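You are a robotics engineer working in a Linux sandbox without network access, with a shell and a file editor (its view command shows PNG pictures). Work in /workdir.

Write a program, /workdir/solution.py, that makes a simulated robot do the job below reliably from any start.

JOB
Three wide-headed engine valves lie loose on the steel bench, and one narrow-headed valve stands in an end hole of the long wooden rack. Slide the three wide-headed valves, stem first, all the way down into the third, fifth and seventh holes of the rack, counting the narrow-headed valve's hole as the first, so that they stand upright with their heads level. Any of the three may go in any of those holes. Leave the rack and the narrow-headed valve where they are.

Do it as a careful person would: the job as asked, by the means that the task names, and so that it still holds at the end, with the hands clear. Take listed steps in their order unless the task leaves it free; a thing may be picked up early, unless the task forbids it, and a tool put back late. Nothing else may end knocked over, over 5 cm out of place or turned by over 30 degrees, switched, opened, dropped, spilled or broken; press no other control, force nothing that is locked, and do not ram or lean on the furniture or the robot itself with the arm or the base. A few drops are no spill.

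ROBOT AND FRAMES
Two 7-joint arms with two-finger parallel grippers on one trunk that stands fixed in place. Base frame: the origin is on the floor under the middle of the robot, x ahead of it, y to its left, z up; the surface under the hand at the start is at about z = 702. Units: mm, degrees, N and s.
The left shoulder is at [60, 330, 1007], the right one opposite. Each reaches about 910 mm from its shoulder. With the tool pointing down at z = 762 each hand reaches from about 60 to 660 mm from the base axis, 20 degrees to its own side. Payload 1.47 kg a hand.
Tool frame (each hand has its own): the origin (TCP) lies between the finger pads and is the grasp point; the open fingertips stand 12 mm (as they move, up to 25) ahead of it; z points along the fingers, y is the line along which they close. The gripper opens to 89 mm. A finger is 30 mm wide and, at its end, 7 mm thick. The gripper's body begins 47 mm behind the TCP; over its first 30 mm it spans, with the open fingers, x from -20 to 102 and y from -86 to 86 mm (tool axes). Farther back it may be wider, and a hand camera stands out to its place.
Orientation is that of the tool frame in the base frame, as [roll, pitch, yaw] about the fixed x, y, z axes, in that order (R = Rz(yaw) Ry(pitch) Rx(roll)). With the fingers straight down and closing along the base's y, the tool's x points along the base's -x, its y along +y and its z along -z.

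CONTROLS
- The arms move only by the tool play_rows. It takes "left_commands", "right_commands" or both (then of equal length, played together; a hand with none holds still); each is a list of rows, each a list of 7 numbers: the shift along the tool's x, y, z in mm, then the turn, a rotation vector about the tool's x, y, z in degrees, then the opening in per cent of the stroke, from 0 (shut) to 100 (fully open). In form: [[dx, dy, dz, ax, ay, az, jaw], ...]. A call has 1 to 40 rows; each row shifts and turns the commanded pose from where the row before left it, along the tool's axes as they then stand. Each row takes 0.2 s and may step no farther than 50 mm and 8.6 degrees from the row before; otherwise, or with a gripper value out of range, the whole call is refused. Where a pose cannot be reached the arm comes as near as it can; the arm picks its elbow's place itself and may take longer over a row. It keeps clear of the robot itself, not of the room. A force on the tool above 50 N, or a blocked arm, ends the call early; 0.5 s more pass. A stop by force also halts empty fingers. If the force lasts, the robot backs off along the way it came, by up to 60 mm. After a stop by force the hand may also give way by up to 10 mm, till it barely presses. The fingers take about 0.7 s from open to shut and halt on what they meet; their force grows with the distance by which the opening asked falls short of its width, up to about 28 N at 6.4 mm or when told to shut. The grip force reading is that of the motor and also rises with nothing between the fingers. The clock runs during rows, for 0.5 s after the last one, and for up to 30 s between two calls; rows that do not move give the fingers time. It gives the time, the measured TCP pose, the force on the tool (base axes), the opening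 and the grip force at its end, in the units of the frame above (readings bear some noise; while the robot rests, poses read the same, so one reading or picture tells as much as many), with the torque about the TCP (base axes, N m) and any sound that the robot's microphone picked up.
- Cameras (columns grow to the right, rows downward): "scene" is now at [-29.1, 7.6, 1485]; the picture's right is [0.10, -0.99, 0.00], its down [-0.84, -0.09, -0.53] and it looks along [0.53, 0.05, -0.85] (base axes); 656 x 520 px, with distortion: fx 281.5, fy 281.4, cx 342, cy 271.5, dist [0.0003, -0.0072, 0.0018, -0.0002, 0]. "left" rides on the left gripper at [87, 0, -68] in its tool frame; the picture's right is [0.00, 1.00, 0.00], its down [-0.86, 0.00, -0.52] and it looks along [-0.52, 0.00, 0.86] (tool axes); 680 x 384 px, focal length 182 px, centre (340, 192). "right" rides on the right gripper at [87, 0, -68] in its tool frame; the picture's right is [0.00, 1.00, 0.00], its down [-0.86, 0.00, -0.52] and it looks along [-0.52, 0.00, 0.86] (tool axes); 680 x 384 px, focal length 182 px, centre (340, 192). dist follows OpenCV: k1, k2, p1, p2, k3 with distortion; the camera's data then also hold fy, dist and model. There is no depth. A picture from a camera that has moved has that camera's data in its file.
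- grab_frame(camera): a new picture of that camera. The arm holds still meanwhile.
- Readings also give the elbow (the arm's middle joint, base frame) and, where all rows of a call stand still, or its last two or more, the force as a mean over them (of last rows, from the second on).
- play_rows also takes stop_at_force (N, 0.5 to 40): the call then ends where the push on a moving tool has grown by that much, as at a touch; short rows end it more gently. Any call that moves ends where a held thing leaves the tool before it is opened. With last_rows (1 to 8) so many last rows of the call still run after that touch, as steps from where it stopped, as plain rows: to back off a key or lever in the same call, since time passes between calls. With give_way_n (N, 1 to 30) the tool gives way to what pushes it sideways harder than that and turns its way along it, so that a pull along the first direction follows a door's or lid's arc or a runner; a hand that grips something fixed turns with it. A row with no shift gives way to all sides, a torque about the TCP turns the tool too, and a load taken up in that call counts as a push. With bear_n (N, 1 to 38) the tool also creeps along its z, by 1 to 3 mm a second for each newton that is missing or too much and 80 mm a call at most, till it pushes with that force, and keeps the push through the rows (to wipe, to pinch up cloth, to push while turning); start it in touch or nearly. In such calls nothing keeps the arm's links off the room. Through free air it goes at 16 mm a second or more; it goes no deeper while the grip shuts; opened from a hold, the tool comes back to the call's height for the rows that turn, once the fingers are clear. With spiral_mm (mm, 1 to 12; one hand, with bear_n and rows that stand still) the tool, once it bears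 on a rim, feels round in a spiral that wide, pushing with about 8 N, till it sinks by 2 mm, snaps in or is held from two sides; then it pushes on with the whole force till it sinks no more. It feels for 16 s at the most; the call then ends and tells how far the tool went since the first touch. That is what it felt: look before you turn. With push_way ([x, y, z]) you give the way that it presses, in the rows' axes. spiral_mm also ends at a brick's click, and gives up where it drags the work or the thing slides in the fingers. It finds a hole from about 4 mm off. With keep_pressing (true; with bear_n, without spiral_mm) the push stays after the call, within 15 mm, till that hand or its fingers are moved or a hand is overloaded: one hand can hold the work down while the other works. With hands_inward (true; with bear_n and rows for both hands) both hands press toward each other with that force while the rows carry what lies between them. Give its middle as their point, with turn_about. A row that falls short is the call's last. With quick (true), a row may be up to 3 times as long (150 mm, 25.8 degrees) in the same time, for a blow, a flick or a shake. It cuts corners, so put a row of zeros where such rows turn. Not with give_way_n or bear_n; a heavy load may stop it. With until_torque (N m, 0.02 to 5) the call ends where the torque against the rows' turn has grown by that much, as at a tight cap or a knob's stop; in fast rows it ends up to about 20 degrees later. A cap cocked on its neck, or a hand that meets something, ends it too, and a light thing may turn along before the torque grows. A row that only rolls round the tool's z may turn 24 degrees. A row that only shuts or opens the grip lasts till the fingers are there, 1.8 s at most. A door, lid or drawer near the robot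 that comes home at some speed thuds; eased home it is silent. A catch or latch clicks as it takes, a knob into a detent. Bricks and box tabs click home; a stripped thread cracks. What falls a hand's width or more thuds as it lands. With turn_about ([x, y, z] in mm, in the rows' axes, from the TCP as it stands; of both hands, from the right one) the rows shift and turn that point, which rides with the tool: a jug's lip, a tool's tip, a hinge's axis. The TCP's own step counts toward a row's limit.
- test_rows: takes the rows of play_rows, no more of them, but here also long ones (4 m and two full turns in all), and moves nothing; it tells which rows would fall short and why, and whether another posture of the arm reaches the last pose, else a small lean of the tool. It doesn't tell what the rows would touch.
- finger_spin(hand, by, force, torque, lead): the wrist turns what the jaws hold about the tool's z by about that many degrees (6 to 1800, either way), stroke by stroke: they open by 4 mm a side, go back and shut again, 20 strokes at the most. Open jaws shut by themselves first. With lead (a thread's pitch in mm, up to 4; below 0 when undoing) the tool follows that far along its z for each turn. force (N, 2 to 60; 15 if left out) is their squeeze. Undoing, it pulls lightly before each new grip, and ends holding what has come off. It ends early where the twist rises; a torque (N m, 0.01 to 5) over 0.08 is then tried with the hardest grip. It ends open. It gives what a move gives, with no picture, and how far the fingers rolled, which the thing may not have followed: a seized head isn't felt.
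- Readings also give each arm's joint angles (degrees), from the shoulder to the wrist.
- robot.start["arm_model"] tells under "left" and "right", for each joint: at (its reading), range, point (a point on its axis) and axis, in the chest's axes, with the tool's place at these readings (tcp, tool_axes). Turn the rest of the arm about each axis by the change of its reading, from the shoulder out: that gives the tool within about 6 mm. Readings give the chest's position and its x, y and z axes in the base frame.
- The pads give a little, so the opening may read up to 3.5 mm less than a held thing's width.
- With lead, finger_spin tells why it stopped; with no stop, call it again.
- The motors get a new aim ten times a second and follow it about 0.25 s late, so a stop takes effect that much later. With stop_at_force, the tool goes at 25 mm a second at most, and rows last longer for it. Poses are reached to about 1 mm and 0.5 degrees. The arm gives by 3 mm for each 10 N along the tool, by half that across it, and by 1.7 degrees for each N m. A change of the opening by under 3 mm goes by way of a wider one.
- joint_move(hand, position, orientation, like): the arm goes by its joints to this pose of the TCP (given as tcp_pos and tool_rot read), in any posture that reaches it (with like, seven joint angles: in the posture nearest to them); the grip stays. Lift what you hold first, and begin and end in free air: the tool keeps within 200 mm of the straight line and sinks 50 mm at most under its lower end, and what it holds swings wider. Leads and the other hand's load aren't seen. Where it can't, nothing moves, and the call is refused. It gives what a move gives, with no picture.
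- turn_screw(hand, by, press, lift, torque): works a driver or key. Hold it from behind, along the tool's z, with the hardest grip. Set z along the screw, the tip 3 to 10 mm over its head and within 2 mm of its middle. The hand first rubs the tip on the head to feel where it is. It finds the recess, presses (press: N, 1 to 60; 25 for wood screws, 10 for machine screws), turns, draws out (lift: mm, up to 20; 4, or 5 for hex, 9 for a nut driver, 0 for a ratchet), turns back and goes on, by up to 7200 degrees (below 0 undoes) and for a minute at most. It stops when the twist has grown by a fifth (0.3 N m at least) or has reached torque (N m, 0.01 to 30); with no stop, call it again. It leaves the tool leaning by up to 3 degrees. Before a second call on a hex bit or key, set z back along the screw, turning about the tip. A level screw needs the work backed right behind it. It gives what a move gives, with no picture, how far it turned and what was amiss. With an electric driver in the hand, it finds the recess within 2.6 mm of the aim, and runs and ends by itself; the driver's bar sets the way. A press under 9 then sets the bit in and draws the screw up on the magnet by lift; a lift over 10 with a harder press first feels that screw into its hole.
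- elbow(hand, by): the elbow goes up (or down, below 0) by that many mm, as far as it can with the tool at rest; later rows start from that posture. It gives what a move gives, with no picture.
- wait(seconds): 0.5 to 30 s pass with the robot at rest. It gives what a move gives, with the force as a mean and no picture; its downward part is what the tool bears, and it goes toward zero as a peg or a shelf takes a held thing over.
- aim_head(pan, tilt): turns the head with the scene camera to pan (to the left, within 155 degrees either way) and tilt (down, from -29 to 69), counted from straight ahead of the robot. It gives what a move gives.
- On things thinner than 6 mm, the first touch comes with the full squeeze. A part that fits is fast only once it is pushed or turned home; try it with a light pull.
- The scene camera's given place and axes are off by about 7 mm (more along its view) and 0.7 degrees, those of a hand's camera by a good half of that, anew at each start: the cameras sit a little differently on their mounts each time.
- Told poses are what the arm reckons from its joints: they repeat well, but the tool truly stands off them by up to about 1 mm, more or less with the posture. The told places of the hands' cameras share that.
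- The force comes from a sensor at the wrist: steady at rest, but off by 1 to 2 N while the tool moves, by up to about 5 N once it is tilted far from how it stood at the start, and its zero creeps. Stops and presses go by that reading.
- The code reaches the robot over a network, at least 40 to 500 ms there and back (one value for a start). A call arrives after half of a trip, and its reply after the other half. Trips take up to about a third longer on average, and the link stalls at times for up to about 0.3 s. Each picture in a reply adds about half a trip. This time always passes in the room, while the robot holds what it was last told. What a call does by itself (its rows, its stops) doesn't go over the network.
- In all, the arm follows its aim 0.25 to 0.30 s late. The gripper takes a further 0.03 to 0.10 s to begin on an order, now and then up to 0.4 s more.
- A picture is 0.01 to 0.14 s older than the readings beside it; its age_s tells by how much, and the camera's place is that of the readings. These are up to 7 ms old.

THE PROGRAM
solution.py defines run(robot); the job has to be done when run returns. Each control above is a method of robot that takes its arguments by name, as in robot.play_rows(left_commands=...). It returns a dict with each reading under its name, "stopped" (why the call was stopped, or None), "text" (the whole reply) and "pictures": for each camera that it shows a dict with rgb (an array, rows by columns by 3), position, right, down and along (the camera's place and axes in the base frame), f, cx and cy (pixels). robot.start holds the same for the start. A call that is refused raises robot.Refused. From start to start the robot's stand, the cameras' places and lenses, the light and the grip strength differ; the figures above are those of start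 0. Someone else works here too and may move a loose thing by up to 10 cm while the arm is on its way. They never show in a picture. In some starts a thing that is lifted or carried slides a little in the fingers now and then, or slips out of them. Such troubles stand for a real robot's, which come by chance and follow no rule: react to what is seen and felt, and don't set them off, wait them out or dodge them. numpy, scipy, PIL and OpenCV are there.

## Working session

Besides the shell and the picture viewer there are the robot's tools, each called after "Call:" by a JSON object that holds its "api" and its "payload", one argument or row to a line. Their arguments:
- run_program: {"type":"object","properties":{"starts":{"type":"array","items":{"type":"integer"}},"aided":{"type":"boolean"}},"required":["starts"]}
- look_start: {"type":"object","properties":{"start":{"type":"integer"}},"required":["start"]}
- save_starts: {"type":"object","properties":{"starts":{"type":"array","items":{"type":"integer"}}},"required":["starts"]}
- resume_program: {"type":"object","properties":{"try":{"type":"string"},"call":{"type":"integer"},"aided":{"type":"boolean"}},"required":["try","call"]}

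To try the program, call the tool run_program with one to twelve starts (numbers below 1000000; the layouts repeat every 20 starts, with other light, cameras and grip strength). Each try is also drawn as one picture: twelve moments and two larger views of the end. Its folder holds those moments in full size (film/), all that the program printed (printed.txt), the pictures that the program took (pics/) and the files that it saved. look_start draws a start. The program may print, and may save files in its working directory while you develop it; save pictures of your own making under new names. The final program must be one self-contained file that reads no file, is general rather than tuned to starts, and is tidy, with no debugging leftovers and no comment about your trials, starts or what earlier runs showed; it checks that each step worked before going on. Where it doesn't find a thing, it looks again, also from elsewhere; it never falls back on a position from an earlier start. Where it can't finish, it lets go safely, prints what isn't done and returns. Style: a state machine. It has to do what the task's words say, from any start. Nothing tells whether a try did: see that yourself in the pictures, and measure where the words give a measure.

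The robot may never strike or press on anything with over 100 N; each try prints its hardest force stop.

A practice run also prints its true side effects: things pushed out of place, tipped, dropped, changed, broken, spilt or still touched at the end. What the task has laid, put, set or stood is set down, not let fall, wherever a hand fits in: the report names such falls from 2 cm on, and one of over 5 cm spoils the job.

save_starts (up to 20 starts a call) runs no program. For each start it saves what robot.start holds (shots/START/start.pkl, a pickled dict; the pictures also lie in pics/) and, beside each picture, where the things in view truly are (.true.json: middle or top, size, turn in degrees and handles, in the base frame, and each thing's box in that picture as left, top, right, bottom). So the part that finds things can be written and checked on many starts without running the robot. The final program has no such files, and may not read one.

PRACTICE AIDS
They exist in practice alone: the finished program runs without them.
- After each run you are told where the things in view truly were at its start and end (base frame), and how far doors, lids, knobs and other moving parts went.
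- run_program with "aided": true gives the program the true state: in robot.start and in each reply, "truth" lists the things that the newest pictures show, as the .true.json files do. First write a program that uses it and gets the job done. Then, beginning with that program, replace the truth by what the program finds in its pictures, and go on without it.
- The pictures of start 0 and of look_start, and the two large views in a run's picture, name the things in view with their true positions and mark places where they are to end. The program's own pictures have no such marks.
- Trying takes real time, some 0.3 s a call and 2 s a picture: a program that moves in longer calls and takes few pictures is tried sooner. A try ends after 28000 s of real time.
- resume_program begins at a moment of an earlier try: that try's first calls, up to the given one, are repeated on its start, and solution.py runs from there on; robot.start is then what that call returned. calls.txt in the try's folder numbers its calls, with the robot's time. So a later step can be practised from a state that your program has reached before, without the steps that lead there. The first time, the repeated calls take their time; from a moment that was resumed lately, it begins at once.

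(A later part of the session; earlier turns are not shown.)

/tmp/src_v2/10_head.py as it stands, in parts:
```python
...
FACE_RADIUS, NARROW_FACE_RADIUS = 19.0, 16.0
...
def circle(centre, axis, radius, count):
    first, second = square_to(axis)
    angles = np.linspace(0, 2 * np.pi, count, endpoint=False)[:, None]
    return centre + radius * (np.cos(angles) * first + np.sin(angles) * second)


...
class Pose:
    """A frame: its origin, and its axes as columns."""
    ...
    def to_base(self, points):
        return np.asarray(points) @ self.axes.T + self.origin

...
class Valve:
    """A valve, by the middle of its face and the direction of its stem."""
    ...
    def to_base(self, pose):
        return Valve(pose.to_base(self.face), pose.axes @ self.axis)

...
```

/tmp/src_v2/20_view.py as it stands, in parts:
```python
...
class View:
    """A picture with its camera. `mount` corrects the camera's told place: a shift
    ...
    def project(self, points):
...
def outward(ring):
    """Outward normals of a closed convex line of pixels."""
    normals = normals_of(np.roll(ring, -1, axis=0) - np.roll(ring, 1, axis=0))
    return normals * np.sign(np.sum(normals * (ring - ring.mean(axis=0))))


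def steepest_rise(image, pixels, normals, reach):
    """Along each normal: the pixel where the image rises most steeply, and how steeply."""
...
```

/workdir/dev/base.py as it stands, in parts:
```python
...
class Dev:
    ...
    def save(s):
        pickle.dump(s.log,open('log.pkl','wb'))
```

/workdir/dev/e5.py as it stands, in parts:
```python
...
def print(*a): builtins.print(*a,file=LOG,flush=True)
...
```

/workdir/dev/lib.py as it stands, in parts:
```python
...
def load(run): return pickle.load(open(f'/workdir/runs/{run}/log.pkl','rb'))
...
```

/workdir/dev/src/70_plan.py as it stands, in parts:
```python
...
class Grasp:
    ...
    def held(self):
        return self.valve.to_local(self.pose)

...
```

```bash
cd /workdir/dev; cat src/60_arm.py src/70_plan.py
```

```text
# ---------------------------------------------------------------- the arms

SHOULDER = np.array([60.0, 330.0, 1007.0])
WRIST_BEHIND = 255.0
CAMERA_AT = np.array([87.0, 0.0, -68.0])
FINGERS_AHEAD = 25.0
FULL_OPENING = 89.0
TRAVEL_HEIGHT = 265.0


class Trouble(Exception):
    """A step didn't work."""


def hand_points(opening):
    """Points spread over fingers, links, body, camera and wrist, in the tool frame."""
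    pad, links = opening / 2, 62 + 0.27 * opening
    slabs = [(z, -15, 15, pad, pad + thickness) for z, thickness in
             ((FINGERS_AHEAD, 7), (17, 9), (9, 11), (0, 13), (-8, 15), (-16, 18), (-24, 23))]
    slabs += [(-30, -18, 18, pad, pad + 30), (-36, -18, 18, pad, links - 10),
              (-47, -20, 20, 0, links), (-47, 20, 102, 0, 46), (-77, -20, 102, 0, 46)]
    slabs += [(z, -45, 45, 0, links) for z in (-90, -120)]
    slabs += [(z, -50, 50, 0, 50) for z in (-160, -200, -240)]

    def spread(low, high):
        return np.linspace(low, high, int((high - low) / 11) + 2)

    half = np.vstack([grid_of(spread(x0, x1), spread(y0, y1), [z]) for z, x0, x1, y0, y1 in slabs])
    return np.vstack([half, half * (1, -1, 1)])


class Arm:
    """One arm with its gripper and camera."""

    def __init__(self, robot, side):
        self.robot, self.side = robot, side
        self.sign = 1 if side == "left" else -1
        self.reading = robot.start
        self.jaw = 100.0
        self.mount = None

    @property
    def pose(self):
        turned = Rotation.from_euler("xyz", self.reading[f"{self.side}_tool_rot"], degrees=True)
        return Pose(np.array(self.reading[f"{self.side}_tcp_pos"], float), turned.as_matrix())

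    @property
    def opening(self):
        return self.reading[f"{self.side}_opening"]

    @property
    def holds(self):
        return self.jaw == 0 and self.opening > 4

    def look(self):
        picture = self.robot.grab_frame(camera=self.side)["pictures"][self.side]
        return View(picture, np.zeros(6) if self.mount is None else self.mount, self.opening)

    def rows(self, poses, steps, swing):
        """Rows that lead through the poses, toward each in steps of at most that length."""
        rows, last = [], self.pose
        for pose, step in zip(poses, np.broadcast_to(steps, len(poses))):
            shift, rotation = pose.origin - last.origin, turn_of(last.axes.T @ pose.axes)
            count = int(max(np.linalg.norm(shift) / step, np.linalg.norm(rotation) / swing)) + 1
            for done in range(count):
                axes = last.axes @ turn(rotation * done / count)
                rows.append([*(shift @ axes / count).tolist(), *(rotation / count).tolist(),
                             self.jaw])
            last = pose
        return rows

    def play(self, rows, **options):
        self.reading = self.robot.play_rows(**{f"{self.side}_commands": rows}, **options)
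        return self.reading["stopped"]

    def still_rows(self, count):
        return [[0, 0, 0, 0, 0, 0, self.jaw]] * count

    def follow(self, poses, steps=30.0, touch=None):
        """Go through the poses. With `touch`, stop at that force and tell whether it came."""
        held = self.holds
        rows = self.rows(poses, steps, 8.4) + self.still_rows(2)
        options = {"stop_at_force": touch} if touch else {}
        for first in range(0, len(rows), 40):
            stopped = self.play(rows[first:first + 40], **options)
            if held and not self.holds:
                raise Trouble("the valve slipped out of the fingers")
            if stopped and touch:
                self.play(self.still_rows(2))
                return True
            if stopped:
                raise Trouble("the arm was stopped on its way")
        if not self.pose.is_near(poses[-1], 6, 3):
            raise Trouble("the arm fell short of its aim")
        return False

    def reaches(self, poses):
        """Whether the arm can go through the poses from its present posture."""
        rows = self.rows(poses, np.inf, np.inf)
        answer = self.robot.test_rows(**{f"{self.side}_commands": rows})
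        return "fall short" not in answer["text"]

    def travel(self, pose):
        """Go to a pose high over the bench, with the elbow out: so the forearm's own roll
        can bring the fingers level."""
        wrist = wrapped(self.sign * heading_of(-pose.axes[:, 0]) - 100)
        angles = Rotation.from_matrix(pose.axes).as_euler("xyz", degrees=True)
        self.reading = self.robot.joint_move(
            hand=self.side, position=pose.origin.tolist(), orientation=angles.tolist(),
            like=[5, 45, 65, 105, -45, 75, float(np.clip(wrist, -170, 170))])
        self.play(self.still_rows(1))
        if not self.pose.is_near(pose, 8, 4):
            raise Trouble("the arm fell short of its aim")

    def rise(self, bench):
        """Go straight up to the height for travel."""
        lacking = bench + TRAVEL_HEIGHT - self.pose.origin[2]
        if lacking > 10:
            self.follow([self.pose.shifted(UP * lacking)], 40)

    def go_over(self, pose, bench):
        """Travel to high over a pose, and tell whether the arm found a way there."""
        self.rise(bench)
        try:
            self.travel(pose.shifted(UP * (bench + TRAVEL_HEIGHT - pose.origin[2])))
        except self.robot.Refused:
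            return False
        return True

    def park(self, bench):
        self.rise(bench)
        self.travel(Pose(np.array([400, self.sign * 430, bench + TRAVEL_HEIGHT + 35]),
                         hold_axes(0)))

    def grip(self, jaw, rows=2):
        self.jaw = float(jaw)
        self.play(self.still_rows(rows))


# ---------------------------------------------------------------- planning the hand's way

GRIP_AT = 36.0  # From the face: clear of the neck, and near the valve's centre of mass.
GRASP_JAW = 36.0
LOW_CLEARANCE = 17.0  # Of valve and hand over the bench while the valve is turned.
HOVER = 25.0  # Of the tip over the rack.
BEFORE_RACK = 125.0  # How far from the holes a valve is turned upright or laid down.
LOOK_HEIGHT = 75.0  # Over the grasp, for the last look.
OVERHEAD = 175.0  # Over the bench, where open fingers clear the standing valves.
WAY_DOWN, BACK_OFF = 145.0, 55.0  # Straight ways of the hand to a grasp and from a seat.


@dataclass
class Grasp:
    """How the hand takes a loose valve."""
    valve: Valve
    roll: float
    jaw: float
    pose: Pose

    @classmethod
    def by_stem(cls, valve, roll, jaw, at, camera_side):
        """`at` counts from the face; the camera is on the head's side at 0, the tip's at 180."""
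        flat = Valve.lying((0, 0), 0, 0)
        pose = Pose(flat.at(at), hold_axes(camera_side, 0, roll))
        lowest = pose.to_base(hand_points(jaw / 100 * FULL_OPENING))[:, 2].min()
        pose = pose.shifted(pose.axes[:, 2] * (1.5 - lowest) / pose.axes[2, 2])
        return cls(flat, roll, jaw, pose).moved_to(valve)

    @classmethod
    def by_head(cls, valve, roll, camera_side):
        """The fingers pinch the head from its face and its back, and stay off the stem."""
        axes = valve.frame.axes @ turn([roll, 0, 0]) @ turn([0, 0, camera_side])
        origin = valve.at(4.5) - axes[:, 2] * (FINGERS_AHEAD + HEAD_RADIUS / 2 - 1)
        return cls(valve, roll, GRASP_JAW, Pose(origin, axes))

    def moved_to(self, valve):
        start, end = self.valve.frame, valve.frame
        pose = Pose(end.to_base(start.to_local(self.pose.origin)),
                    end.axes @ start.axes.T @ self.pose.axes)
        return replace(self, valve=valve, pose=pose)

    @property
    def held(self):
        return self.valve.to_local(self.pose)

    def above(self, distance):
        return self.pose.shifted(-self.pose.axes[:, 2] * distance)

    def room(self, obstacles):
        """How far the hand keeps from the obstacles on its way down."""
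        way_down = [self.above(distance) for distance in np.linspace(0, WAY_DOWN, 13)]
        return clearance(hand_points(self.jaw / 100 * FULL_OPENING), way_down, obstacles)


def between_fingers(valve):
    """Where shutting fingers draw a valve that is given in the tool frame."""
    return Valve(valve.face * (1, 0, 1), unit(valve.axis * (1, 0, 1)))


def raising_path(grasp, swing, spot, sign, bench):
    """Poses that swing a gripped valve alongside the rack at `spot`, roll the hand round
    the stem till level fingers point at the rack, and turn the head up over them. While
    the valve could fall out of the fingers, it stays flat and close over the bench."""
    held, heading = grasp.held, grasp.valve.heading
    points = np.vstack([held.surface(), hand_points(2 * STEM_RADIUS)])
    stages = np.array([(*grasp.valve.at(GRIP_AT)[:2], heading, grasp.roll, 0),
                       (*spot[:2], heading + swing, sign * 20, 0),
                       (*spot[:2], heading + swing, sign * LYING_TILT, 0),
                       (*spot[:2], heading + swing, sign * LYING_TILT, -sign * 90)])
    places = [stages[0]]
    for start, end in zip(stages, stages[1:]):
        count = int(np.linalg.norm((end - start) / (20, 20, 8, 8, 8))) + 1
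        places += list(np.linspace(start, end, count + 1)[1:])
    poses = []
    for x, y, heading, roll, spin in places:
        axes = hold_axes(heading, 0, roll) @ turn([0, 0, spin])
        origin = np.array([x, y, 0]) - axes @ held.at(GRIP_AT)
        origin[2] = bench + LOW_CLEARANCE - (points @ axes[2]).min()
        poses.append(Pose(origin, axes))
    return poses


def upright_at(tool, held, tip):
    """The tool pose, turned least from `tool`, in which a held valve is upright on `tip`."""
    axis = tool.axes @ held.axis
    axes = turn(unit(np.cross(axis, -UP) + 1e-12) * held.to_base(tool).tilt) @ tool.axes
    return Pose(tip - axes @ held.tip, axes)


def carrying_path(tool, held, rack, number):
    """Poses that take an upright valve up, along the rack and in over a hole."""
    over = rack.hole(number) + UP * HOVER
    start = np.append(tool.to_base(held.tip)[:2], over[2])
    before = over + rack.front * ((start - over) @ rack.front)
    return [upright_at(tool, held, tip) for tip in (start, before, over)]


def backed_off(tool):
    return tool.shifted(-unit(tool.axes[:, 2] * (1, 1, 0)) * BACK_OFF)


def clearance(points, poses, obstacles):
    """Least distance from the obstacles of points that ride with the tool."""
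    cloud = np.vstack([pose.to_base(points) for pose in poses])
    return min(obstacle.distance(cloud).min() for obstacle in obstacles)


def grasps_of(valve, direct):
    """Grasps, the plainest first. A direct one serves to put the valve in its hole; any
    other only to move it into the open."""
    if direct:
        fingers = [(0, GRASP_JAW), (0, 24), (12, 22), (-12, 22), (22, 20), (-22, 20)]
        places = [(GRIP_AT, 0)] if valve.lies_flat else []
    else:
        fingers = [(0, GRASP_JAW), (0, 24), *product((15, -15, 28, -28, 40, -40), [19])]
        places = list(product((50, 68, 32, 85, 100), (180, 0)))
    for how, where in product(fingers, places):
        grasp = Grasp.by_stem(valve, *how, *where)
        if grasp.held.at(where[0])[2] < FINGERS_AHEAD - 5:
            yield grasp
    if valve.lies_flat and not direct:
        for roll, camera_side in product((0, 15, -15, 28, -28), (90, -90)):
            yield Grasp.by_head(valve, roll, camera_side)


def find_grasp(valve, obstacles, direct):
    """The first grasp with ample room for the hand, else the one with most, or None."""
    best, most_room = None, 4 if direct else 0
    for grasp in grasps_of(valve, direct):
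        room = grasp.room(obstacles)
        if room > (4 if direct else 7):
            return grasp
        if room > most_room:
            best, most_room = grasp, room
    return best


def turns_by_ease(grasp, rack, sign):
    """Swings and spots for turning a valve upright, the easiest for that arm first."""
    along = direction(rack.heading)
    beside = (grasp.valve.at(GRIP_AT) - rack.pose.origin) @ along
    asides = (np.clip(beside, -200, 200), *range(-200, 201, 50))
    options = []
    for slant, aside, nearer, long_way in product((15, 25), asides, (0, 15, 30), (False, True)):
        heading = heading_of(rack.front) - sign * slant
        swing = wrapped(heading - sign * 90 - grasp.valve.heading)
        swing -= long_way * np.sign(swing) * 360
        spot = rack.pose.origin + (BEFORE_RACK - nearer) * rack.front + aside * along
        wrist = spot + UP * 120 + direction(heading) * WRIST_BEHIND
        cramped = max(360 - np.linalg.norm(wrist - SHOULDER * (1, sign, 1)), 0)
        if -215 < sign * swing < 165:
            cost = (abs(swing) / 10 + slant / 2 + abs(aside - beside) / 12 + nearer / 5
                    + cramped / 3)
            options.append((cost, swing, spot))
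    return [option[1:] for option in sorted(options, key=lambda option: option[0])]


def is_free(grasp, poses, obstacles):
    """Whether valve and hand keep clear in these poses, or as clear as in the grasp."""
    return all(clearance(points, poses, obstacles)
               > min(clearance(points, [grasp.pose], obstacles) - 1, 4)
               for points in (grasp.held.surface(), hand_points(2 * STEM_RADIUS)))


def ways_to_hole(grasp, rack, number, sign, obstacles):
    """Free ways from a grasp to the valve's seat. Each is the raising path, and the poses
    by which to test the arm's reach."""
    for swing, spot in turns_by_ease(grasp, rack, sign):
        path = raising_path(grasp, swing, spot, sign, rack.bench)
        carry = carrying_path(path[-1], grasp.held, rack, number)
        seat = carry[-1].shifted(-UP * (HOVER + HOLE_DEPTH))
        if (is_free(grasp, path, obstacles)
                and clearance(hand_points(2 * STEM_RADIUS), [*carry, seat], obstacles) > 4):
            yield path, [grasp.pose, *path[::2], path[-1], *carry, seat, backed_off(seat)]


def moving_path(grasp, target, lift):
    """Poses that lift a gripped valve and take it to where it hovers over `target`."""
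    start, swing = grasp.valve, wrapped(target.heading - grasp.valve.heading)
    poses = []
    for share in np.linspace(0, 1, 16):
        middle = start.middle + (target.middle - start.middle) * (share, share, share ** 2)
        valve = Valve.about(middle + UP * lift, start.heading + swing * share ** 2,
                            start.tilt + (target.tilt - start.tilt) * share ** 2)
        poses.append(grasp.moved_to(valve).pose)
    return poses


def ways_into_open(grasp, rack, obstacles):
    """Free ways that lay a valve before the rack, where a direct grasp has ample room.
    Each is the moving path with its end on the bench, and the poses to test."""
    start, along = grasp.valve, direction(rack.heading)

    def effort(valve):
        return (np.linalg.norm(valve.middle - start.middle)
                + abs(wrapped(valve.heading - start.heading))
                + 0.9 * abs(wrapped(valve.heading - heading_of(-rack.front))))

    def suits(valve):
        return (not valve.is_near(start, 50, 60) and grasp.moved_to(valve).room(obstacles) > 8
                and Grasp.by_stem(valve, 0, GRASP_JAW, GRIP_AT, 0).room(obstacles) > 15)

    places = [Valve.lying(rack.pose.origin + BEFORE_RACK * rack.front + aside * along,
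                          start.heading + swing, rack.bench)
              for swing, aside in product(range(-140, 141, 35), range(-180, 181, 40))]
    ends = map(grasp.moved_to, islice(filter(suits, sorted(places, key=effort)), 12))
    for lift, end in product((10, 30, 70, 165), ends):
        path = moving_path(grasp, end.valve, lift)
        if is_free(grasp, path, obstacles):
            yield [*path, end.pose], [grasp.pose, *path[::3], end.pose, end.above(LOOK_HEIGHT)]
```

```bash
cd /workdir/dev; cat src/40_lying.py; cat tail_dev.py lib.py v_tip.py; cat build.sh
```

```text
# ---------------------------------------------------------------- finding lying valves

HEAD_PROFILE = ((0, 19), (1, 20), (2.5, 20), (5, 14.5), (8, 9.5), (12, 6.3))
LEANING_TILTS = (60.0, 54.0, 48.0, 42.0)  # Head on the rack's top, or stem on its edge.
PLAIN, DOUBTFUL = 0.76, 0.55  # Scores of a match.
WORKING_RANGE = 450.0  # From the rack's middle.


def valve_outline(view, valve):
    """Points of a valve's outline and their normals in the picture: of the head, and of
    either side of the stem."""
    rings = np.vstack([circle(valve.at(s), valve.axis, r, 24) for s, r in HEAD_PROFILE])
    pixels = view.project(rings).astype(np.float32)
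    hull = cv2.convexHull(pixels, returnPoints=False)[:, 0]
    hull = np.append(hull, hull[0])
    way = np.append(0, np.cumsum(np.linalg.norm(np.diff(pixels[hull], axis=0), axis=1)))
    marks = np.linspace(0, way[-1], 32, endpoint=False)
    head = np.column_stack([np.interp(marks, way, column) for column in rings[hull].T])
    head_normals = outward(view.project(head))
    sideways = unit(np.cross(valve.axis, valve.middle - view.pose.origin))
    stem_way = unit(view.project(valve.tip) - view.project(valve.face))
    off_stem = (np.abs((head - valve.face) @ sideways) > 7) | (head_normals @ stem_way < 0)
    stem = valve.at(np.linspace(30, VALVE_LENGTH - 2, 18))
    stem_normals = np.tile(normals_of(stem_way), (len(stem), 1))
    return [(head[off_stem], head_normals[off_stem]),
            (stem + STEM_RADIUS * sideways, stem_normals),
            (stem - STEM_RADIUS * sideways, stem_normals)]


def match_lying(view, valve, bench, way, alongs, acrosses, turns):
    """The best of the valve's copies that are turned and shifted along and across `way`,
    with its score from 0 to 1."""
    middle = valve.middle
    along, across, swing = (grid.ravel() for grid in np.meshgrid(alongs, acrosses, turns))
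    shifts = np.outer(along, way) + np.outer(across, np.cross(UP, way))
    swings = turn(np.outer(swing, UP))
    parts = [(view.project((points - middle) @ swings.transpose(0, 2, 1)
                           + (middle + shifts)[:, None]), normals)
             for points, normals in valve_outline(view, valve)]
    head, left, right = (view.edge_evidence(*part).mean(axis=1) for part in parts)
    rim, normals = parts[0]
    inside = rim + (rim.mean(axis=1, keepdims=True) - rim) * 0.35
    darker = sample(view.shade, rim + 3 * normals, 0) - sample(view.shade, inside, 0)
    head = 0.6 * head + 0.4 * np.clip(darker / 0.12, 0, 1).mean(axis=1)
    head *= 1 - sample(view.wooden, inside, 0).mean(axis=1)
    scores = np.sqrt(head * (left + right) / 2)
    best = scores > scores.max() - 0.015
    best &= np.linalg.norm(shifts - shifts[scores.argmax()], axis=1) < 6
    return scores.max(), Valve.lying(middle + shifts[best].mean(axis=0),
                                     valve.heading + swing[best].mean(), bench, valve.tilt)


def bare_around(view, valve, on_rack):
    """Share of the ground on either side of the stem that is bare bench."""
    sides = np.outer([-22, -14, 14, 22], direction(valve.heading + 90))
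    pixels = view.project(valve.at(np.linspace(40, VALVE_LENGTH + 5, 16))[:, None] + sides)
    in_sight = view.shows(pixels) & (sample(on_rack, pixels, 0) == 0)
    return np.where(in_sight, sample(view.bare, pixels, 0), 0.7).mean()


def same_stem(one, other):
    """Whether two matches lie on one line and overlap."""
    offset = (other.at(np.linspace(0, VALVE_LENGTH, 14)) - one.middle)[:, :2]
    return np.sum((np.abs(offset @ direction(one.heading)[:2]) < VALVE_LENGTH / 2)
                  & (np.abs(offset @ direction(one.heading + 90)[:2]) < 8)) >= 4


def same_in_view(view, one, other):
    """Whether two matches show on one line and overlap in the picture."""
    level = [Valve.about((face + tip) / 2, heading_of(tip - face), 90) for face, tip in
             ([view.at_height(view.project(end), BENCH_Z) for end in (valve.face, valve.tip)]
              for valve in (one, other))]
    return same_stem(*level)


def spot_stems(view, bench, on_rack):
    """Middles and headings of thin straight things on the bench near the camera."""
    cell, height = 1.5, bench + 8
    reach = view.pose.origin[2] - height + 70
    low, high = view.pose.origin[:2] - reach, view.pose.origin[:2] + reach
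    top, seen, places = view.top_view(view.shade, low, high, height, cell)
    pixels = view.project(places)
    seen &= sample(on_rack, pixels, 0) == 0
    slope = slope_of(blurred(top, 0.8))[..., ::-1] * seen[..., None]
    offsets = square_grid(28, cell)
    headings = np.arange(0, 180, 4)
    scores = []
    for heading in headings:
        bar = ((np.abs(offsets @ direction(heading)[:2]) < 40)
               & (np.abs(offsets @ direction(heading + 90)[:2]) < 6)).astype(np.float32)
        strength = edge_strength(slope, heading + 90, 0.05)
        rising, falling = (cv2.filter2D(np.maximum(sign * strength, 0), -1, bar / bar.sum())
                           for sign in (-1, 1))
        scores.append(np.minimum(rising, falling))
    bare = cv2.blur(np.where(seen, sample(view.bare, pixels, 0), 0.7), (41, 41))
    best, scores = np.argmax(scores, axis=0), np.max(scores, axis=0) * bare ** 2
    stems = []
    while len(stems) < 10 and scores.max() > 0.03:
        peak = np.unravel_index(scores.argmax(), scores.shape)
        heading = headings[best[peak]]
        stems.append((places[peak], heading))
        offset = places - places[peak]
        scores[(np.abs(offset @ direction(heading)) < 70)
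               & (np.abs(offset @ direction(heading + 90)) < 12)] = 0
    return stems


def valve_in_line(view, place, way, bench, tilt):
    """A valve of that tilt whose stem shows on the line from `place` along `way`."""
    normal = np.cross(way, place - view.pose.origin)
    heading = min(heading_of(way) + np.arange(-60, 61),
                  key=lambda heading: abs(direction(heading, tilt) @ normal))
    tip = view.at_height(view.project(place + 50 * way), bench + STEM_RADIUS)
    return Valve.lying(tip - direction(heading, tilt) * VALVE_LENGTH / 2, heading, bench, tilt)


def can_rest(valve, rack):
    """Whether a valve keeps out of the rack and, unless it lies flat, is borne by it."""
    gap = rack.distance(valve.surface()).min()
    under_head = valve.frame.to_base([0, 0, HEAD_RADIUS])
    over_rack = rack.distance(np.append(under_head[:2], rack.top)) < 2
    return gap > -8 and (valve.lies_flat or (gap < 9 and over_rack))


def find_lying(view, rack, expected=None):
    """Scores and places of valves that lie on the bench or lean on the rack in a hand's
    picture, the plainest first. `expected` is one that is known to lie about there."""
    on_rack = rack_shadow(view, rack, 1)
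    guesses = [(expected, direction(expected.heading), 10)] if expected else []
    stems = [(place, heading) for place, heading in spot_stems(view, rack.bench, on_rack)
             if np.linalg.norm(place - rack.pose.origin) < WORKING_RANGE]
    for (place, heading), sign in product(stems, (-1, 1)):
        way = sign * direction(heading)
        for tilt in (LYING_TILT, *LEANING_TILTS):
            valve = valve_in_line(view, place, way, rack.bench, tilt)
            if tilt == LYING_TILT or rack.distance(valve.face) < 55:
                guesses.append((valve, way, 45))
    matches = []
    for guess, way, reach in guesses:
        _, valve = match_lying(view, guess, rack.bench, way, np.arange(-reach, reach + 1, 2.0),
                               np.arange(-4, 5, 2.0), np.arange(-6, 7, 2.0))
        score, valve = match_lying(view, valve, rack.bench, way, np.arange(-5, 6, 1.0),
                                   np.arange(-3, 3.1, 0.75), np.arange(-3, 3.1, 1.0))
        score += 0.05 * (guess is expected) - 0.4 * (1 - bare_around(view, valve, on_rack))
        if score > DOUBTFUL and can_rest(valve, rack):
            matches.append((score, valve))
    found = []
    for score, valve in sorted(matches, key=lambda match: -match[0]):
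        if not any(same_in_view(view, valve, other) for _, other in found):
            found.append((score, valve))
    return found


def agreed(matches):
    """The valves for which the matches from one or more pictures add up to plain evidence."""
    valves = []
    for _, valve in sorted(matches, key=lambda match: -match[0]):
        evidence = sum(score - DOUBTFUL for score, other in matches if valve.is_near(other, 12, 8))
        if evidence > PLAIN - DOUBTFUL and not any(same_stem(valve, known) for known in valves):
            valves.append(valve)
    return valves


# ======== development harness ========
import pickle, time, builtins, traceback
_LOGF = open('log.txt', 'w')
def _log(*a): builtins.print(*a, file=_LOGF, flush=True)
class _Proxy:
    def __init__(s, r): s._r = r; s.last = r.start; s.pics = []; s.state = ''; s.truth = r.start.get('truth'); s.job = None
    def __getattr__(s, k):
        f = getattr(s._r, k)
        if k not in ('play_rows', 'joint_move', 'grab_frame', 'test_rows', 'aim_head'): return f
        def call(**kw):
            try: r = f(**kw)
            except s._r.Refused as e:
                _log('   REFUSED', k, str(e)[:200]); raise
            if r.get('truth'): s.truth = r['truth']
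            if k == 'grab_frame':
                cam = kw['camera']; j = s.job
                s.pics.append(dict(tag=s.state, cam=cam, pic=r['pictures'][cam], state={a: b for a, b in s.last.items() if a not in ('pictures', 'arm_model')},
                                   reply={a: b for a, b in r.items() if a != 'pictures'}, mount=j.arm and j.arm.mount,
                                   rack=j.rack and (j.rack.x, j.rack.y, j.rack.heading, j.rack.bench), held=j.held and (j.held.face, j.held.axis), number=j.number))
            elif k == 'test_rows':
                if 'fall short' in r['text']: _log('   test:', r['text'][:110].replace('\n', ' '))
            else:
                s.last = r
                if r['stopped']:
                    h = s.job.arm.side
                    _log('   stop:', r['stopped'][:90], r[h + '_tcp_pos'], r[h + '_ft_force'])
            return r
        return call
def run(robot):
    np.set_printoptions(precision=1, suppress=True, linewidth=200)
    P = _Proxy(robot); job = Job(P); P.job = job
    def near(p):
        vs = [t for t in (P.truth or []) if t['name'] == 'inlet valve']
        if not vs: return ''
        t = min(vs, key=lambda t: np.linalg.norm(t['centre'] - p)); return f"true {t['centre']} t{t['tilt']}"
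    def wrap(name):
        f = getattr(job, name)
        def g():
            P.state = name; t = time.process_time(); n0 = len(P.pics)
            try:
                if name in HOOKS: HOOKS[name](job)
                r = f()
            except (Trouble, robot.Refused) as e:
                _log(f"{P.last['clock']:.0f} {name} TROUBLE {str(e)[:100]} pics {n0}-{len(P.pics)-1}")
                if 'short' in str(e): _log('      ', job.arm.pose.origin, job.arm.reading[job.arm.side + '_joint angles'], job.arm.reading['text'][:200].replace('\n', ' '))
                raise
            a = job.arm; x = ''
            if name == 'calibrate': x = f'{a.side} rack {job.rack.x:.1f} {job.rack.y:.1f} {job.rack.heading:.1f} {job.rack.bench:.1f} mount {a.mount}'
            if name == 'survey': x = f'filled {sorted(job.filled)} lying ' + ' '.join(f'{v.middle[:2]}h{v.heading:.0f}'+(f't{v.tilt:.0f}' if abs(v.tilt-82.7)>1 else '') for v in job.lying)
            if name == 'inspect' and job.grasp: x = f'{job.valve.middle[:2]} h{job.valve.heading:.0f} t{job.valve.tilt:.0f} {'direct' if job.direct else 'INDIRECT'} {'HEAD ' if abs(job.grasp.held.axis[1]) > .9 else ''}roll {job.grasp.roll} jaw {job.grasp.jaw} hole {job.number} {near(job.valve.middle)}'
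            if name in ('take', 'carry', 'align', 'insert') and job.held:
                v = job.held.to_base(a.pose); x = f'face {job.held.face} tip {job.held.tip} mid {v.middle} tilt {v.tilt:.1f} {near(v.middle)}'
                if name == 'align': x += f' mouth {job.mouth[:2]} off {(job.mouth-job.rack.hole(job.number))[:2]}'
            if name in ('turn_upright', 'insert'): x += f" J {np.round(a.reading[a.side + '_joint angles']).astype(int)}"
            if name == 'release': x = near(job.rack.seated(job.number).middle)
            if (name, r) not in (('choose', State.INSPECT), ('plan', State.GRASP)):
                _log(f"{P.last['clock']:.0f} {name}>{r.name} p{n0}-{len(P.pics)-1} cpu{time.process_time()-t:.0f} {x}")
            return r
        setattr(job, name, g)
    for name in STATES: wrap(name)
    try: job.run()
    except Exception:
        _log(traceback.format_exc()); builtins.print('CRASH')
    finally: pickle.dump(P.pics, open('log.pkl', 'wb'))
STATES = 'locate calibrate survey choose inspect plan take move_into_open turn_upright carry align insert release reseat recover'.split()
HOOKS = {}
import glob,pickle,sys
for f in sorted(glob.glob('/workdir/dev/src/*.py')): exec(compile(open(f).read(),f,'exec'))
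np.set_printoptions(precision=2,suppress=True,linewidth=160)
def load(run): return pickle.load(open(f'/workdir/runs/{run}/log.pkl','rb'))
def true_rack(truth):
    for t in truth:
        if t['name']=='wooden valve rack': return Rack(t['centre'][0],t['centre'][1],t['yaw']+90)
exec(open('/workdir/dev/lib.py').read())
from PIL import Image, ImageDraw
ims=[]; C={}
for a in sys.argv[1:]:
    run,i=a.split(':'); p=C.setdefault(run,None) or load(run); C[run]=p; p=p[int(i)]
    c=p['cam']; v=View(p['pic'],p['mount'],p['state'][c+'_opening']); r=Rack(*p['rack'])
    tool=Pose(np.array(p['state'][c+'_tcp_pos']),Rotation.from_euler('xyz',p['state'][c+'_tool_rot'],degrees=True).as_matrix())
    g=Valve(*p['held']).to_base(tool); f=find_held(v,tool,g); h=find_hole(v,r.hole(p['number']))
    shifts = grid_of(np.arange(-22, 13, 1.5), np.arange(-3, 3.1, 1.0), np.arange(-12, 19, 1.5))
    sc,m=match_face(v,g,shifts@tool.axes.T)
    gl=find_glint(v,m); print(a,'face score %.2f'%sc,'glint',gl,f and f.to_local(tool).tip,'median',np.median(v.grey))
    x0,y0=315,160; S=4
    im=Image.fromarray(p['pic']['rgb']).crop((x0-25,y0,x0+75,y0+190)).resize((400,760),Image.BICUBIC); d=ImageDraw.Draw(im)
    for q,col in ((gl,'red'),(None if h is None else v.project(h),'cyan')):
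        if q is not None: u,w=(q[0]-x0+25+.5)*S,(q[1]-y0+.5)*S; d.ellipse((u-1.5,w-1.5,u+1.5,w+1.5),fill=col)
    d.text((5,5),a,fill='yellow'); ims.append(im)
W=Image.new('RGB',(1600,760*((len(ims)+3)//4)))
for k,im in enumerate(ims): W.paste(im,(k%4*400,k//4*760))
W.save('/tmp/o.png')
#!/bin/bash
cd /workdir/dev
if [ "$1" = final ]; then cat src/*.py > ../solution.py; else cat src/*.py tail_dev.py $2 > ../solution.py; fi
python3 -m py_compile ../solution.py && rm -rf ../__pycache__ && wc -l ../solution.py
```

```bash
cd /workdir/dev; ls ../runs | tr '\n' ' '; python3 v_tip.py 020_start105:38 020_start105:41 020_start101:8 020_start101:24 020_start100:41 020_start100:45 020_start104:18 020_start104:21
```

```text
002_start0 003_start0 004_start0 005_start0 005_start1 005_start2 005_start3 005_start4 005_start5 005_start6 005_start7 006_start0 006_start2 006_start4 006_start7 007_start0 007_start4 007_start7 008_start1 008_start4 009_start1 009_start3 010_start0 010_start2 010_start5 010_start7 010_start8 010_start9 011_start1 011_start3 011_start6 012_start3 012_start6 012_start8 013_start3 014_start3 015_start3 016_start1 016_start3 016_start6 017_start6 018_start3 019_start1 019_start6 020_start100 020_start101 020_start102 020_start103 020_start104 020_start105 020_start105:38 face score 0.55 glint [339.44 303.51] None median 95.666664
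020_start105:41 face score 0.52 glint [339.73 303.51] None median 99.0
020_start101:8 face score 0.52 glint [337.46 310.5 ] None median 78.666664
020_start101:24 face score 0.54 glint [337.49 311.33] None median 81.0
020_start100:41 face score 0.52 glint [334.75 314.48] None median 87.0
020_start100:45 face score 0.45 glint [334.95 314.48] [-78.99   1.46  43.23] median 88.666664
020_start104:18 face score 1.00 glint [338.   303.94] [-94.83  -0.03  19.27] median 143.66667
020_start104:21 face score 0.94 glint [338.43 303.89] [-95.05   0.25  19.64] median 145.33333
```

View /tmp/o.png

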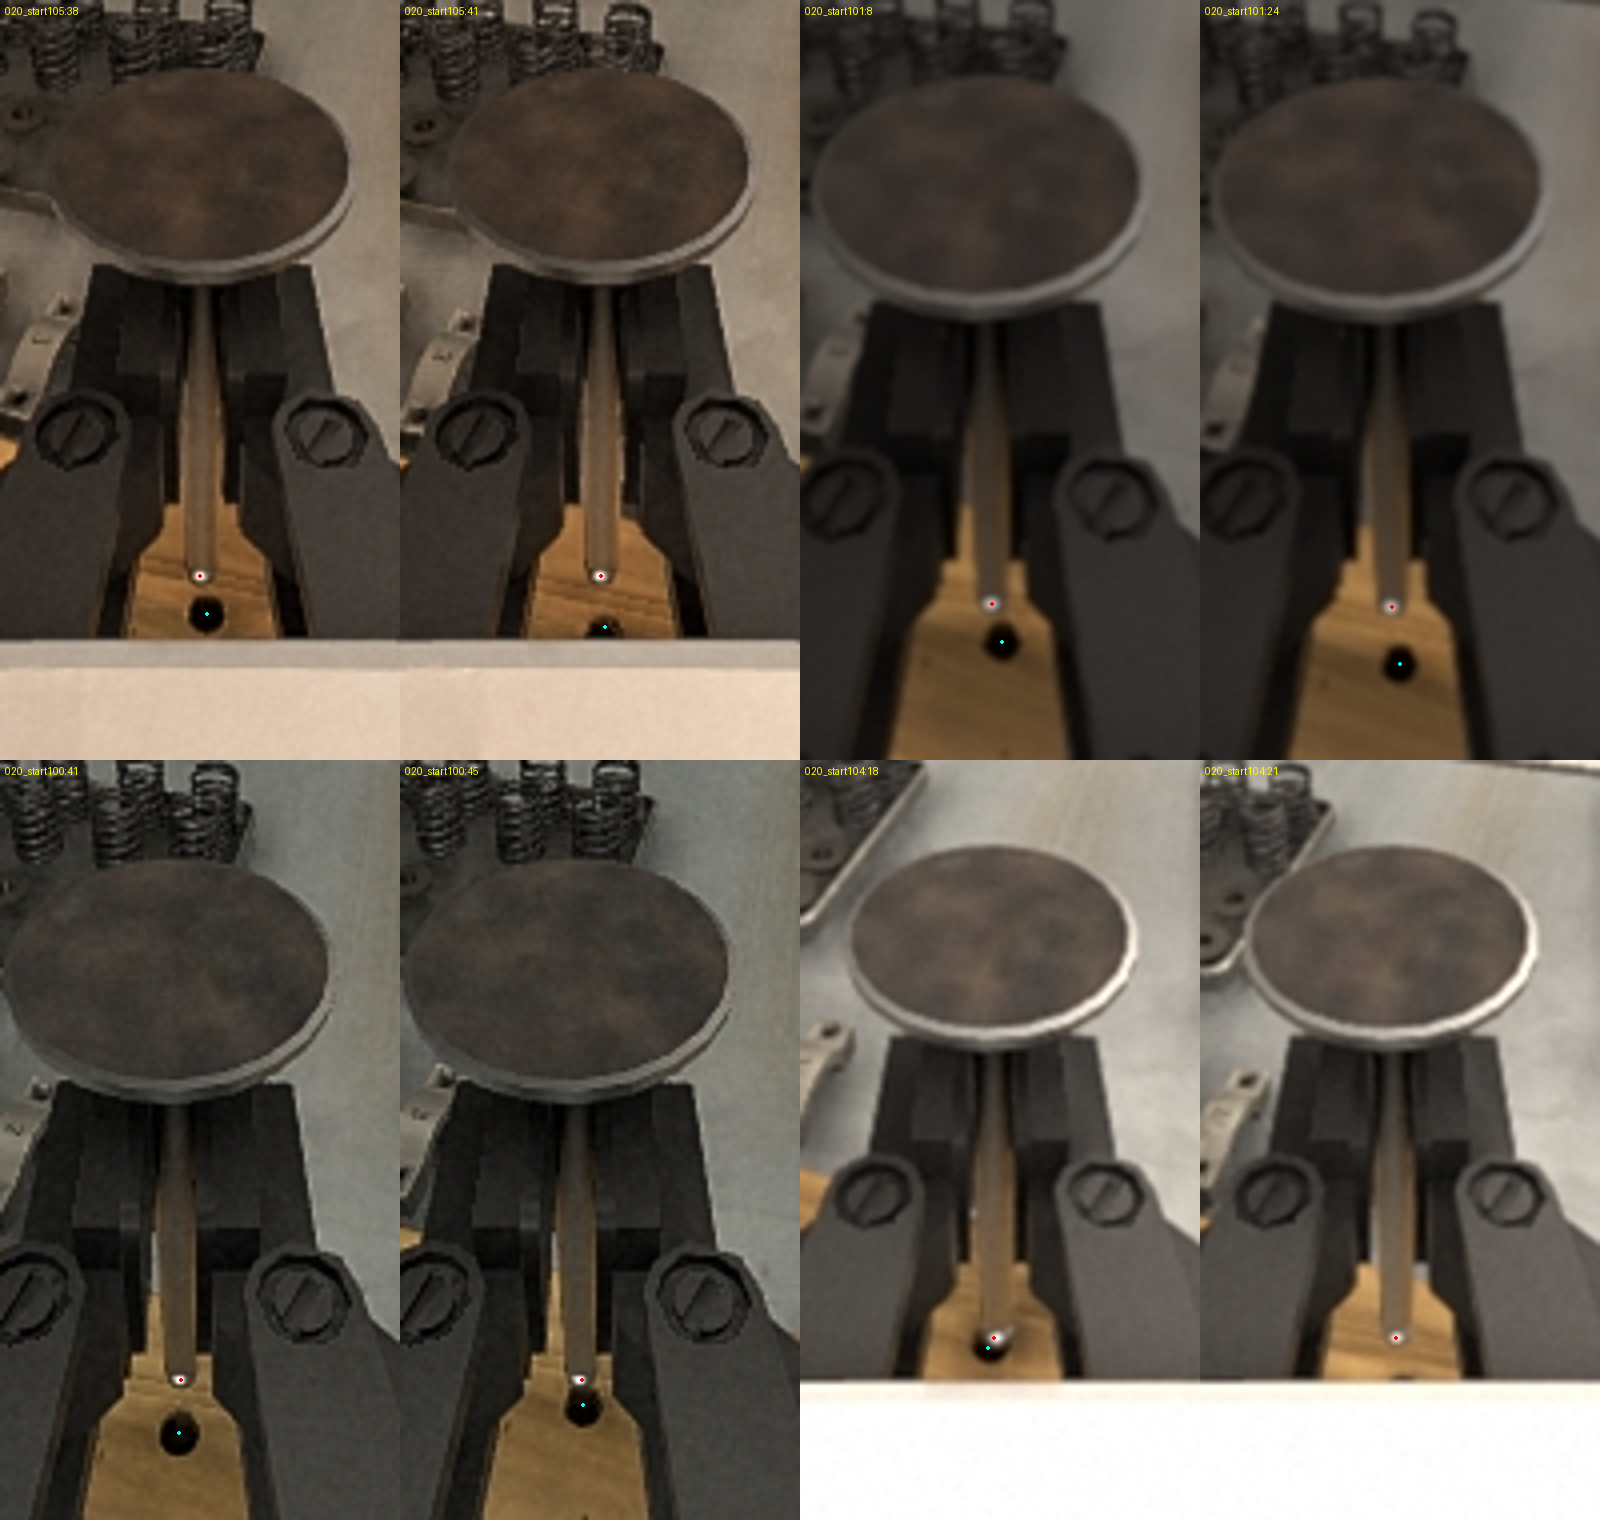

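```bash
cd /workdir/dev; cat > mk_held.py <<'E'
exec(open('/workdir/dev/lib.py').read())
import os
S=[]
for run in sorted(os.listdir('/workdir/runs')):
    f=f'/workdir/runs/{run}/log.pkl'
    if not os.path.exists(f): continue
    try: L=load(run)
    except Exception as e: print(run,'x'); continue
    if not isinstance(L,list): continue
    hold=0; prev=None
    for i,p in enumerate(L):
        if not isinstance(p,dict) or 'held' not in p: continue
        if p['tag'] in('take','release') : hold+=1
        if p['tag'] in ('carry','align','insert','release') and p['held'] is not None:
            S.append(dict(p,run=run,i=i,hold=(run,hold)))
pickle.dump(S,open('/workdir/dev/held.pkl','wb'))
from collections import Counter
print(len(S),Counter(p['tag'] for p in S)); print(Counter(p['run'] for p in S))
E
python3 mk_held.py; nproc; free -g | head -2
```

```text
674 Counter({'align': 324, 'insert': 143, 'release': 133, 'carry': 74})
Counter({'009_start1': 126, '009_start3': 106, '020_start101': 46, '020_start100': 28, '011_start1': 27, '020_start104': 26, '020_start105': 22, '016_start3': 21, '010_start2': 20, '016_start1': 19, '020_start102': 19, '020_start103': 19, '010_start7': 17, '018_start3': 17, '010_start0': 16, '008_start1': 15, '008_start4': 15, '010_start5': 15, '010_start8': 15, '019_start1': 15, '012_start6': 14, '012_start8': 14, '019_start6': 14, '016_start6': 12, '010_start9': 11, '012_start3': 5})
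2
               total        used        free      shared  buff/cache   available
Mem:               3           0           1           0           2           3
```

```bash
cd /workdir/dev; cat > v_fit.py <<'E'
exec(open('/workdir/dev/lib.py').read())
from PIL import Image, ImageDraw
S=pickle.load(open('/workdir/dev/held.pkl','rb')); D={(p['run'],p['i']):p for p in S}
ims=[]
for a in sys.argv[1:]:
    run,i=a.split(':'); p=D[run,int(i)]
    c=p['cam']; v=View(p['pic'],p['mount'],p['state'][c+'_opening'])
    tool=Pose(np.array(p['state'][c+'_tcp_pos']),Rotation.from_euler('xyz',p['state'][c+'_tool_rot'],degrees=True).as_matrix())
    g=Valve(*p['held']).to_base(tool)
    ring=v.project(circle(g.face,g.axis,FACE_RADIUS,48)); n=outward(ring)
    found,st=steepest_rise(v.grey,ring,n,2.5)
    print(a,'median',np.median(v.grey),'\n',np.round(st).astype(int),'\n',np.round(np.sum((found-ring)*n,1),1))
    x0,y0=285,165; K=7
    rgb=np.clip(p['pic']['rgb']*(140/np.median(v.grey)),0,255).astype(np.uint8)
    im=Image.fromarray(rgb).crop((x0,y0,x0+105,y0+90)).resize((105*K,90*K),Image.BICUBIC); d=ImageDraw.Draw(im)
    for q,s in zip(found,st):
        u,w=(q[0]-x0+.5)*K,(q[1]-y0+.5)*K; d.ellipse((u-2,w-2,u+2,w+2),fill='lime' if s>0.046*np.median(v.grey) else 'red')
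    for q in ring:
        u,w=(q[0]-x0+.5)*K,(q[1]-y0+.5)*K; d.ellipse((u-1,w-1,u+1,w+1),fill='cyan')
    d.text((5,5),a,fill='yellow'); ims.append(im)
W=Image.new('RGB',(735*2,630*((len(ims)+1)//2)))
for k,im in enumerate(ims): W.paste(im,(k%2*735,k//2*630))
W.save('/tmp/o.png')
E
python3 v_fit.py 020_start105:38 020_start101:8 020_start100:41 020_start100:45
```

```text
020_start105:38 median 95.666664 
 [84 67 65 74 69 52 51 48 47 38 28 25 19 17 26 34 16 25 20  7  7  0  0 -1  0  7  0  5  7  0 25 36 15  4  6 27 10  5 21 28 43 60 66 57 43 50 51 66] 
 [ 0.9  1.2  1.2  1.3  1.2  1.2  1.   0.9  0.9  0.6  0.4  0.4  0.3 -0.5  1.6  1.6  0.7  0.6  0.1 -2.1 -1.  -1.9 -2.3  0.  -2.4 -2.3 -2.2 -1.1 -0.7  2.5  1.8
  1.7  2.1  1.7  0.9  0.9  0.6  1.5 -0.1  0.5  0.   0.2  0.3  0.5  0.8  0.7  0.5  0.8]
020_start101:8 median 78.666664 
 [42 46 49 50 46 47 42 42 40 31 28 27 27 24 21 17 15 11 10 10  7  4  2  4  0  0  0  0  0  0  0  0  0  0  4  0  0  0  0  6 22 31 31 31 35 34 38 40] 
 [ 0.6  0.3  0.5  0.2  0.4  0.1  0.3 -0.   0.1 -0.3 -0.1 -0.5 -0.5 -0.9 -0.8 -1.1 -1.2 -1.4 -1.4 -1.6 -1.5 -1.8 -2.1 -2.   2.5 -2.3 -2.3  2.5 -2.5 -2.3  2.4
  0.   0.  -2.4 -1.9 -2.4  0.   2.5 -2.3  1.   0.6  0.5  0.8  0.8  0.8  0.5  0.4  0.3]
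020_start100:41 median 87.0 
 [65 84 89 72 91 74 61 54 38 34 32 22 19 11 12 13  0 29 38 24  9  6  5  3  0  0  0  3  4  4  3  0  4  1  6 40 11 14  0 42 48 65 59 51 41 40 51 54] 
 [-0.3 -0.2 -0.4 -0.3 -0.4 -0.4 -0.1 -0.2 -0.1 -0.2 -0.3 -0.6 -0.7 -0.5 -0.6  1.9  2.1  2.1  1.3  1.6 -1.2 -0.6 -2.2 -2.1 -2.5  0.   2.4 -0.   0.9 -1.8 -2.3
  2.5  1.6 -1.4 -2.1  2.   1.7 -1.   2.5  0.1  0.5  0.3  0.3  0.4  0.5 -0.1 -0.2 -0.5]
020_start100:45 median 88.666664 
 [63 70 71 79 94 61 55 41 46 43 32 26 17 14 16  0 21 47 31 26  0 11  0  3  5  0  0  0  8  3  9 21  0  3  3 14 33 11 18 20 47 63 70 49 47 39 45 63] 
 [ 0.5  0.6  1.3  1.2  1.2  1.3  1.3  1.2  1.1  1.1  0.6  0.2 -0.  -0.4 -1.2  2.2  1.6  0.3 -0.8 -1.3  2.4 -1.2  2.5  0.9 -1.6  2.5  2.5 -2.5 -2.  -1.9  2.1
  1.6  2.4 -1.1  0.6  2.2 -0.2  0.6 -1.9 -1.4 -1.2 -1.5 -1.1 -0.8 -0.3 -0.   0.  -0. ]
```

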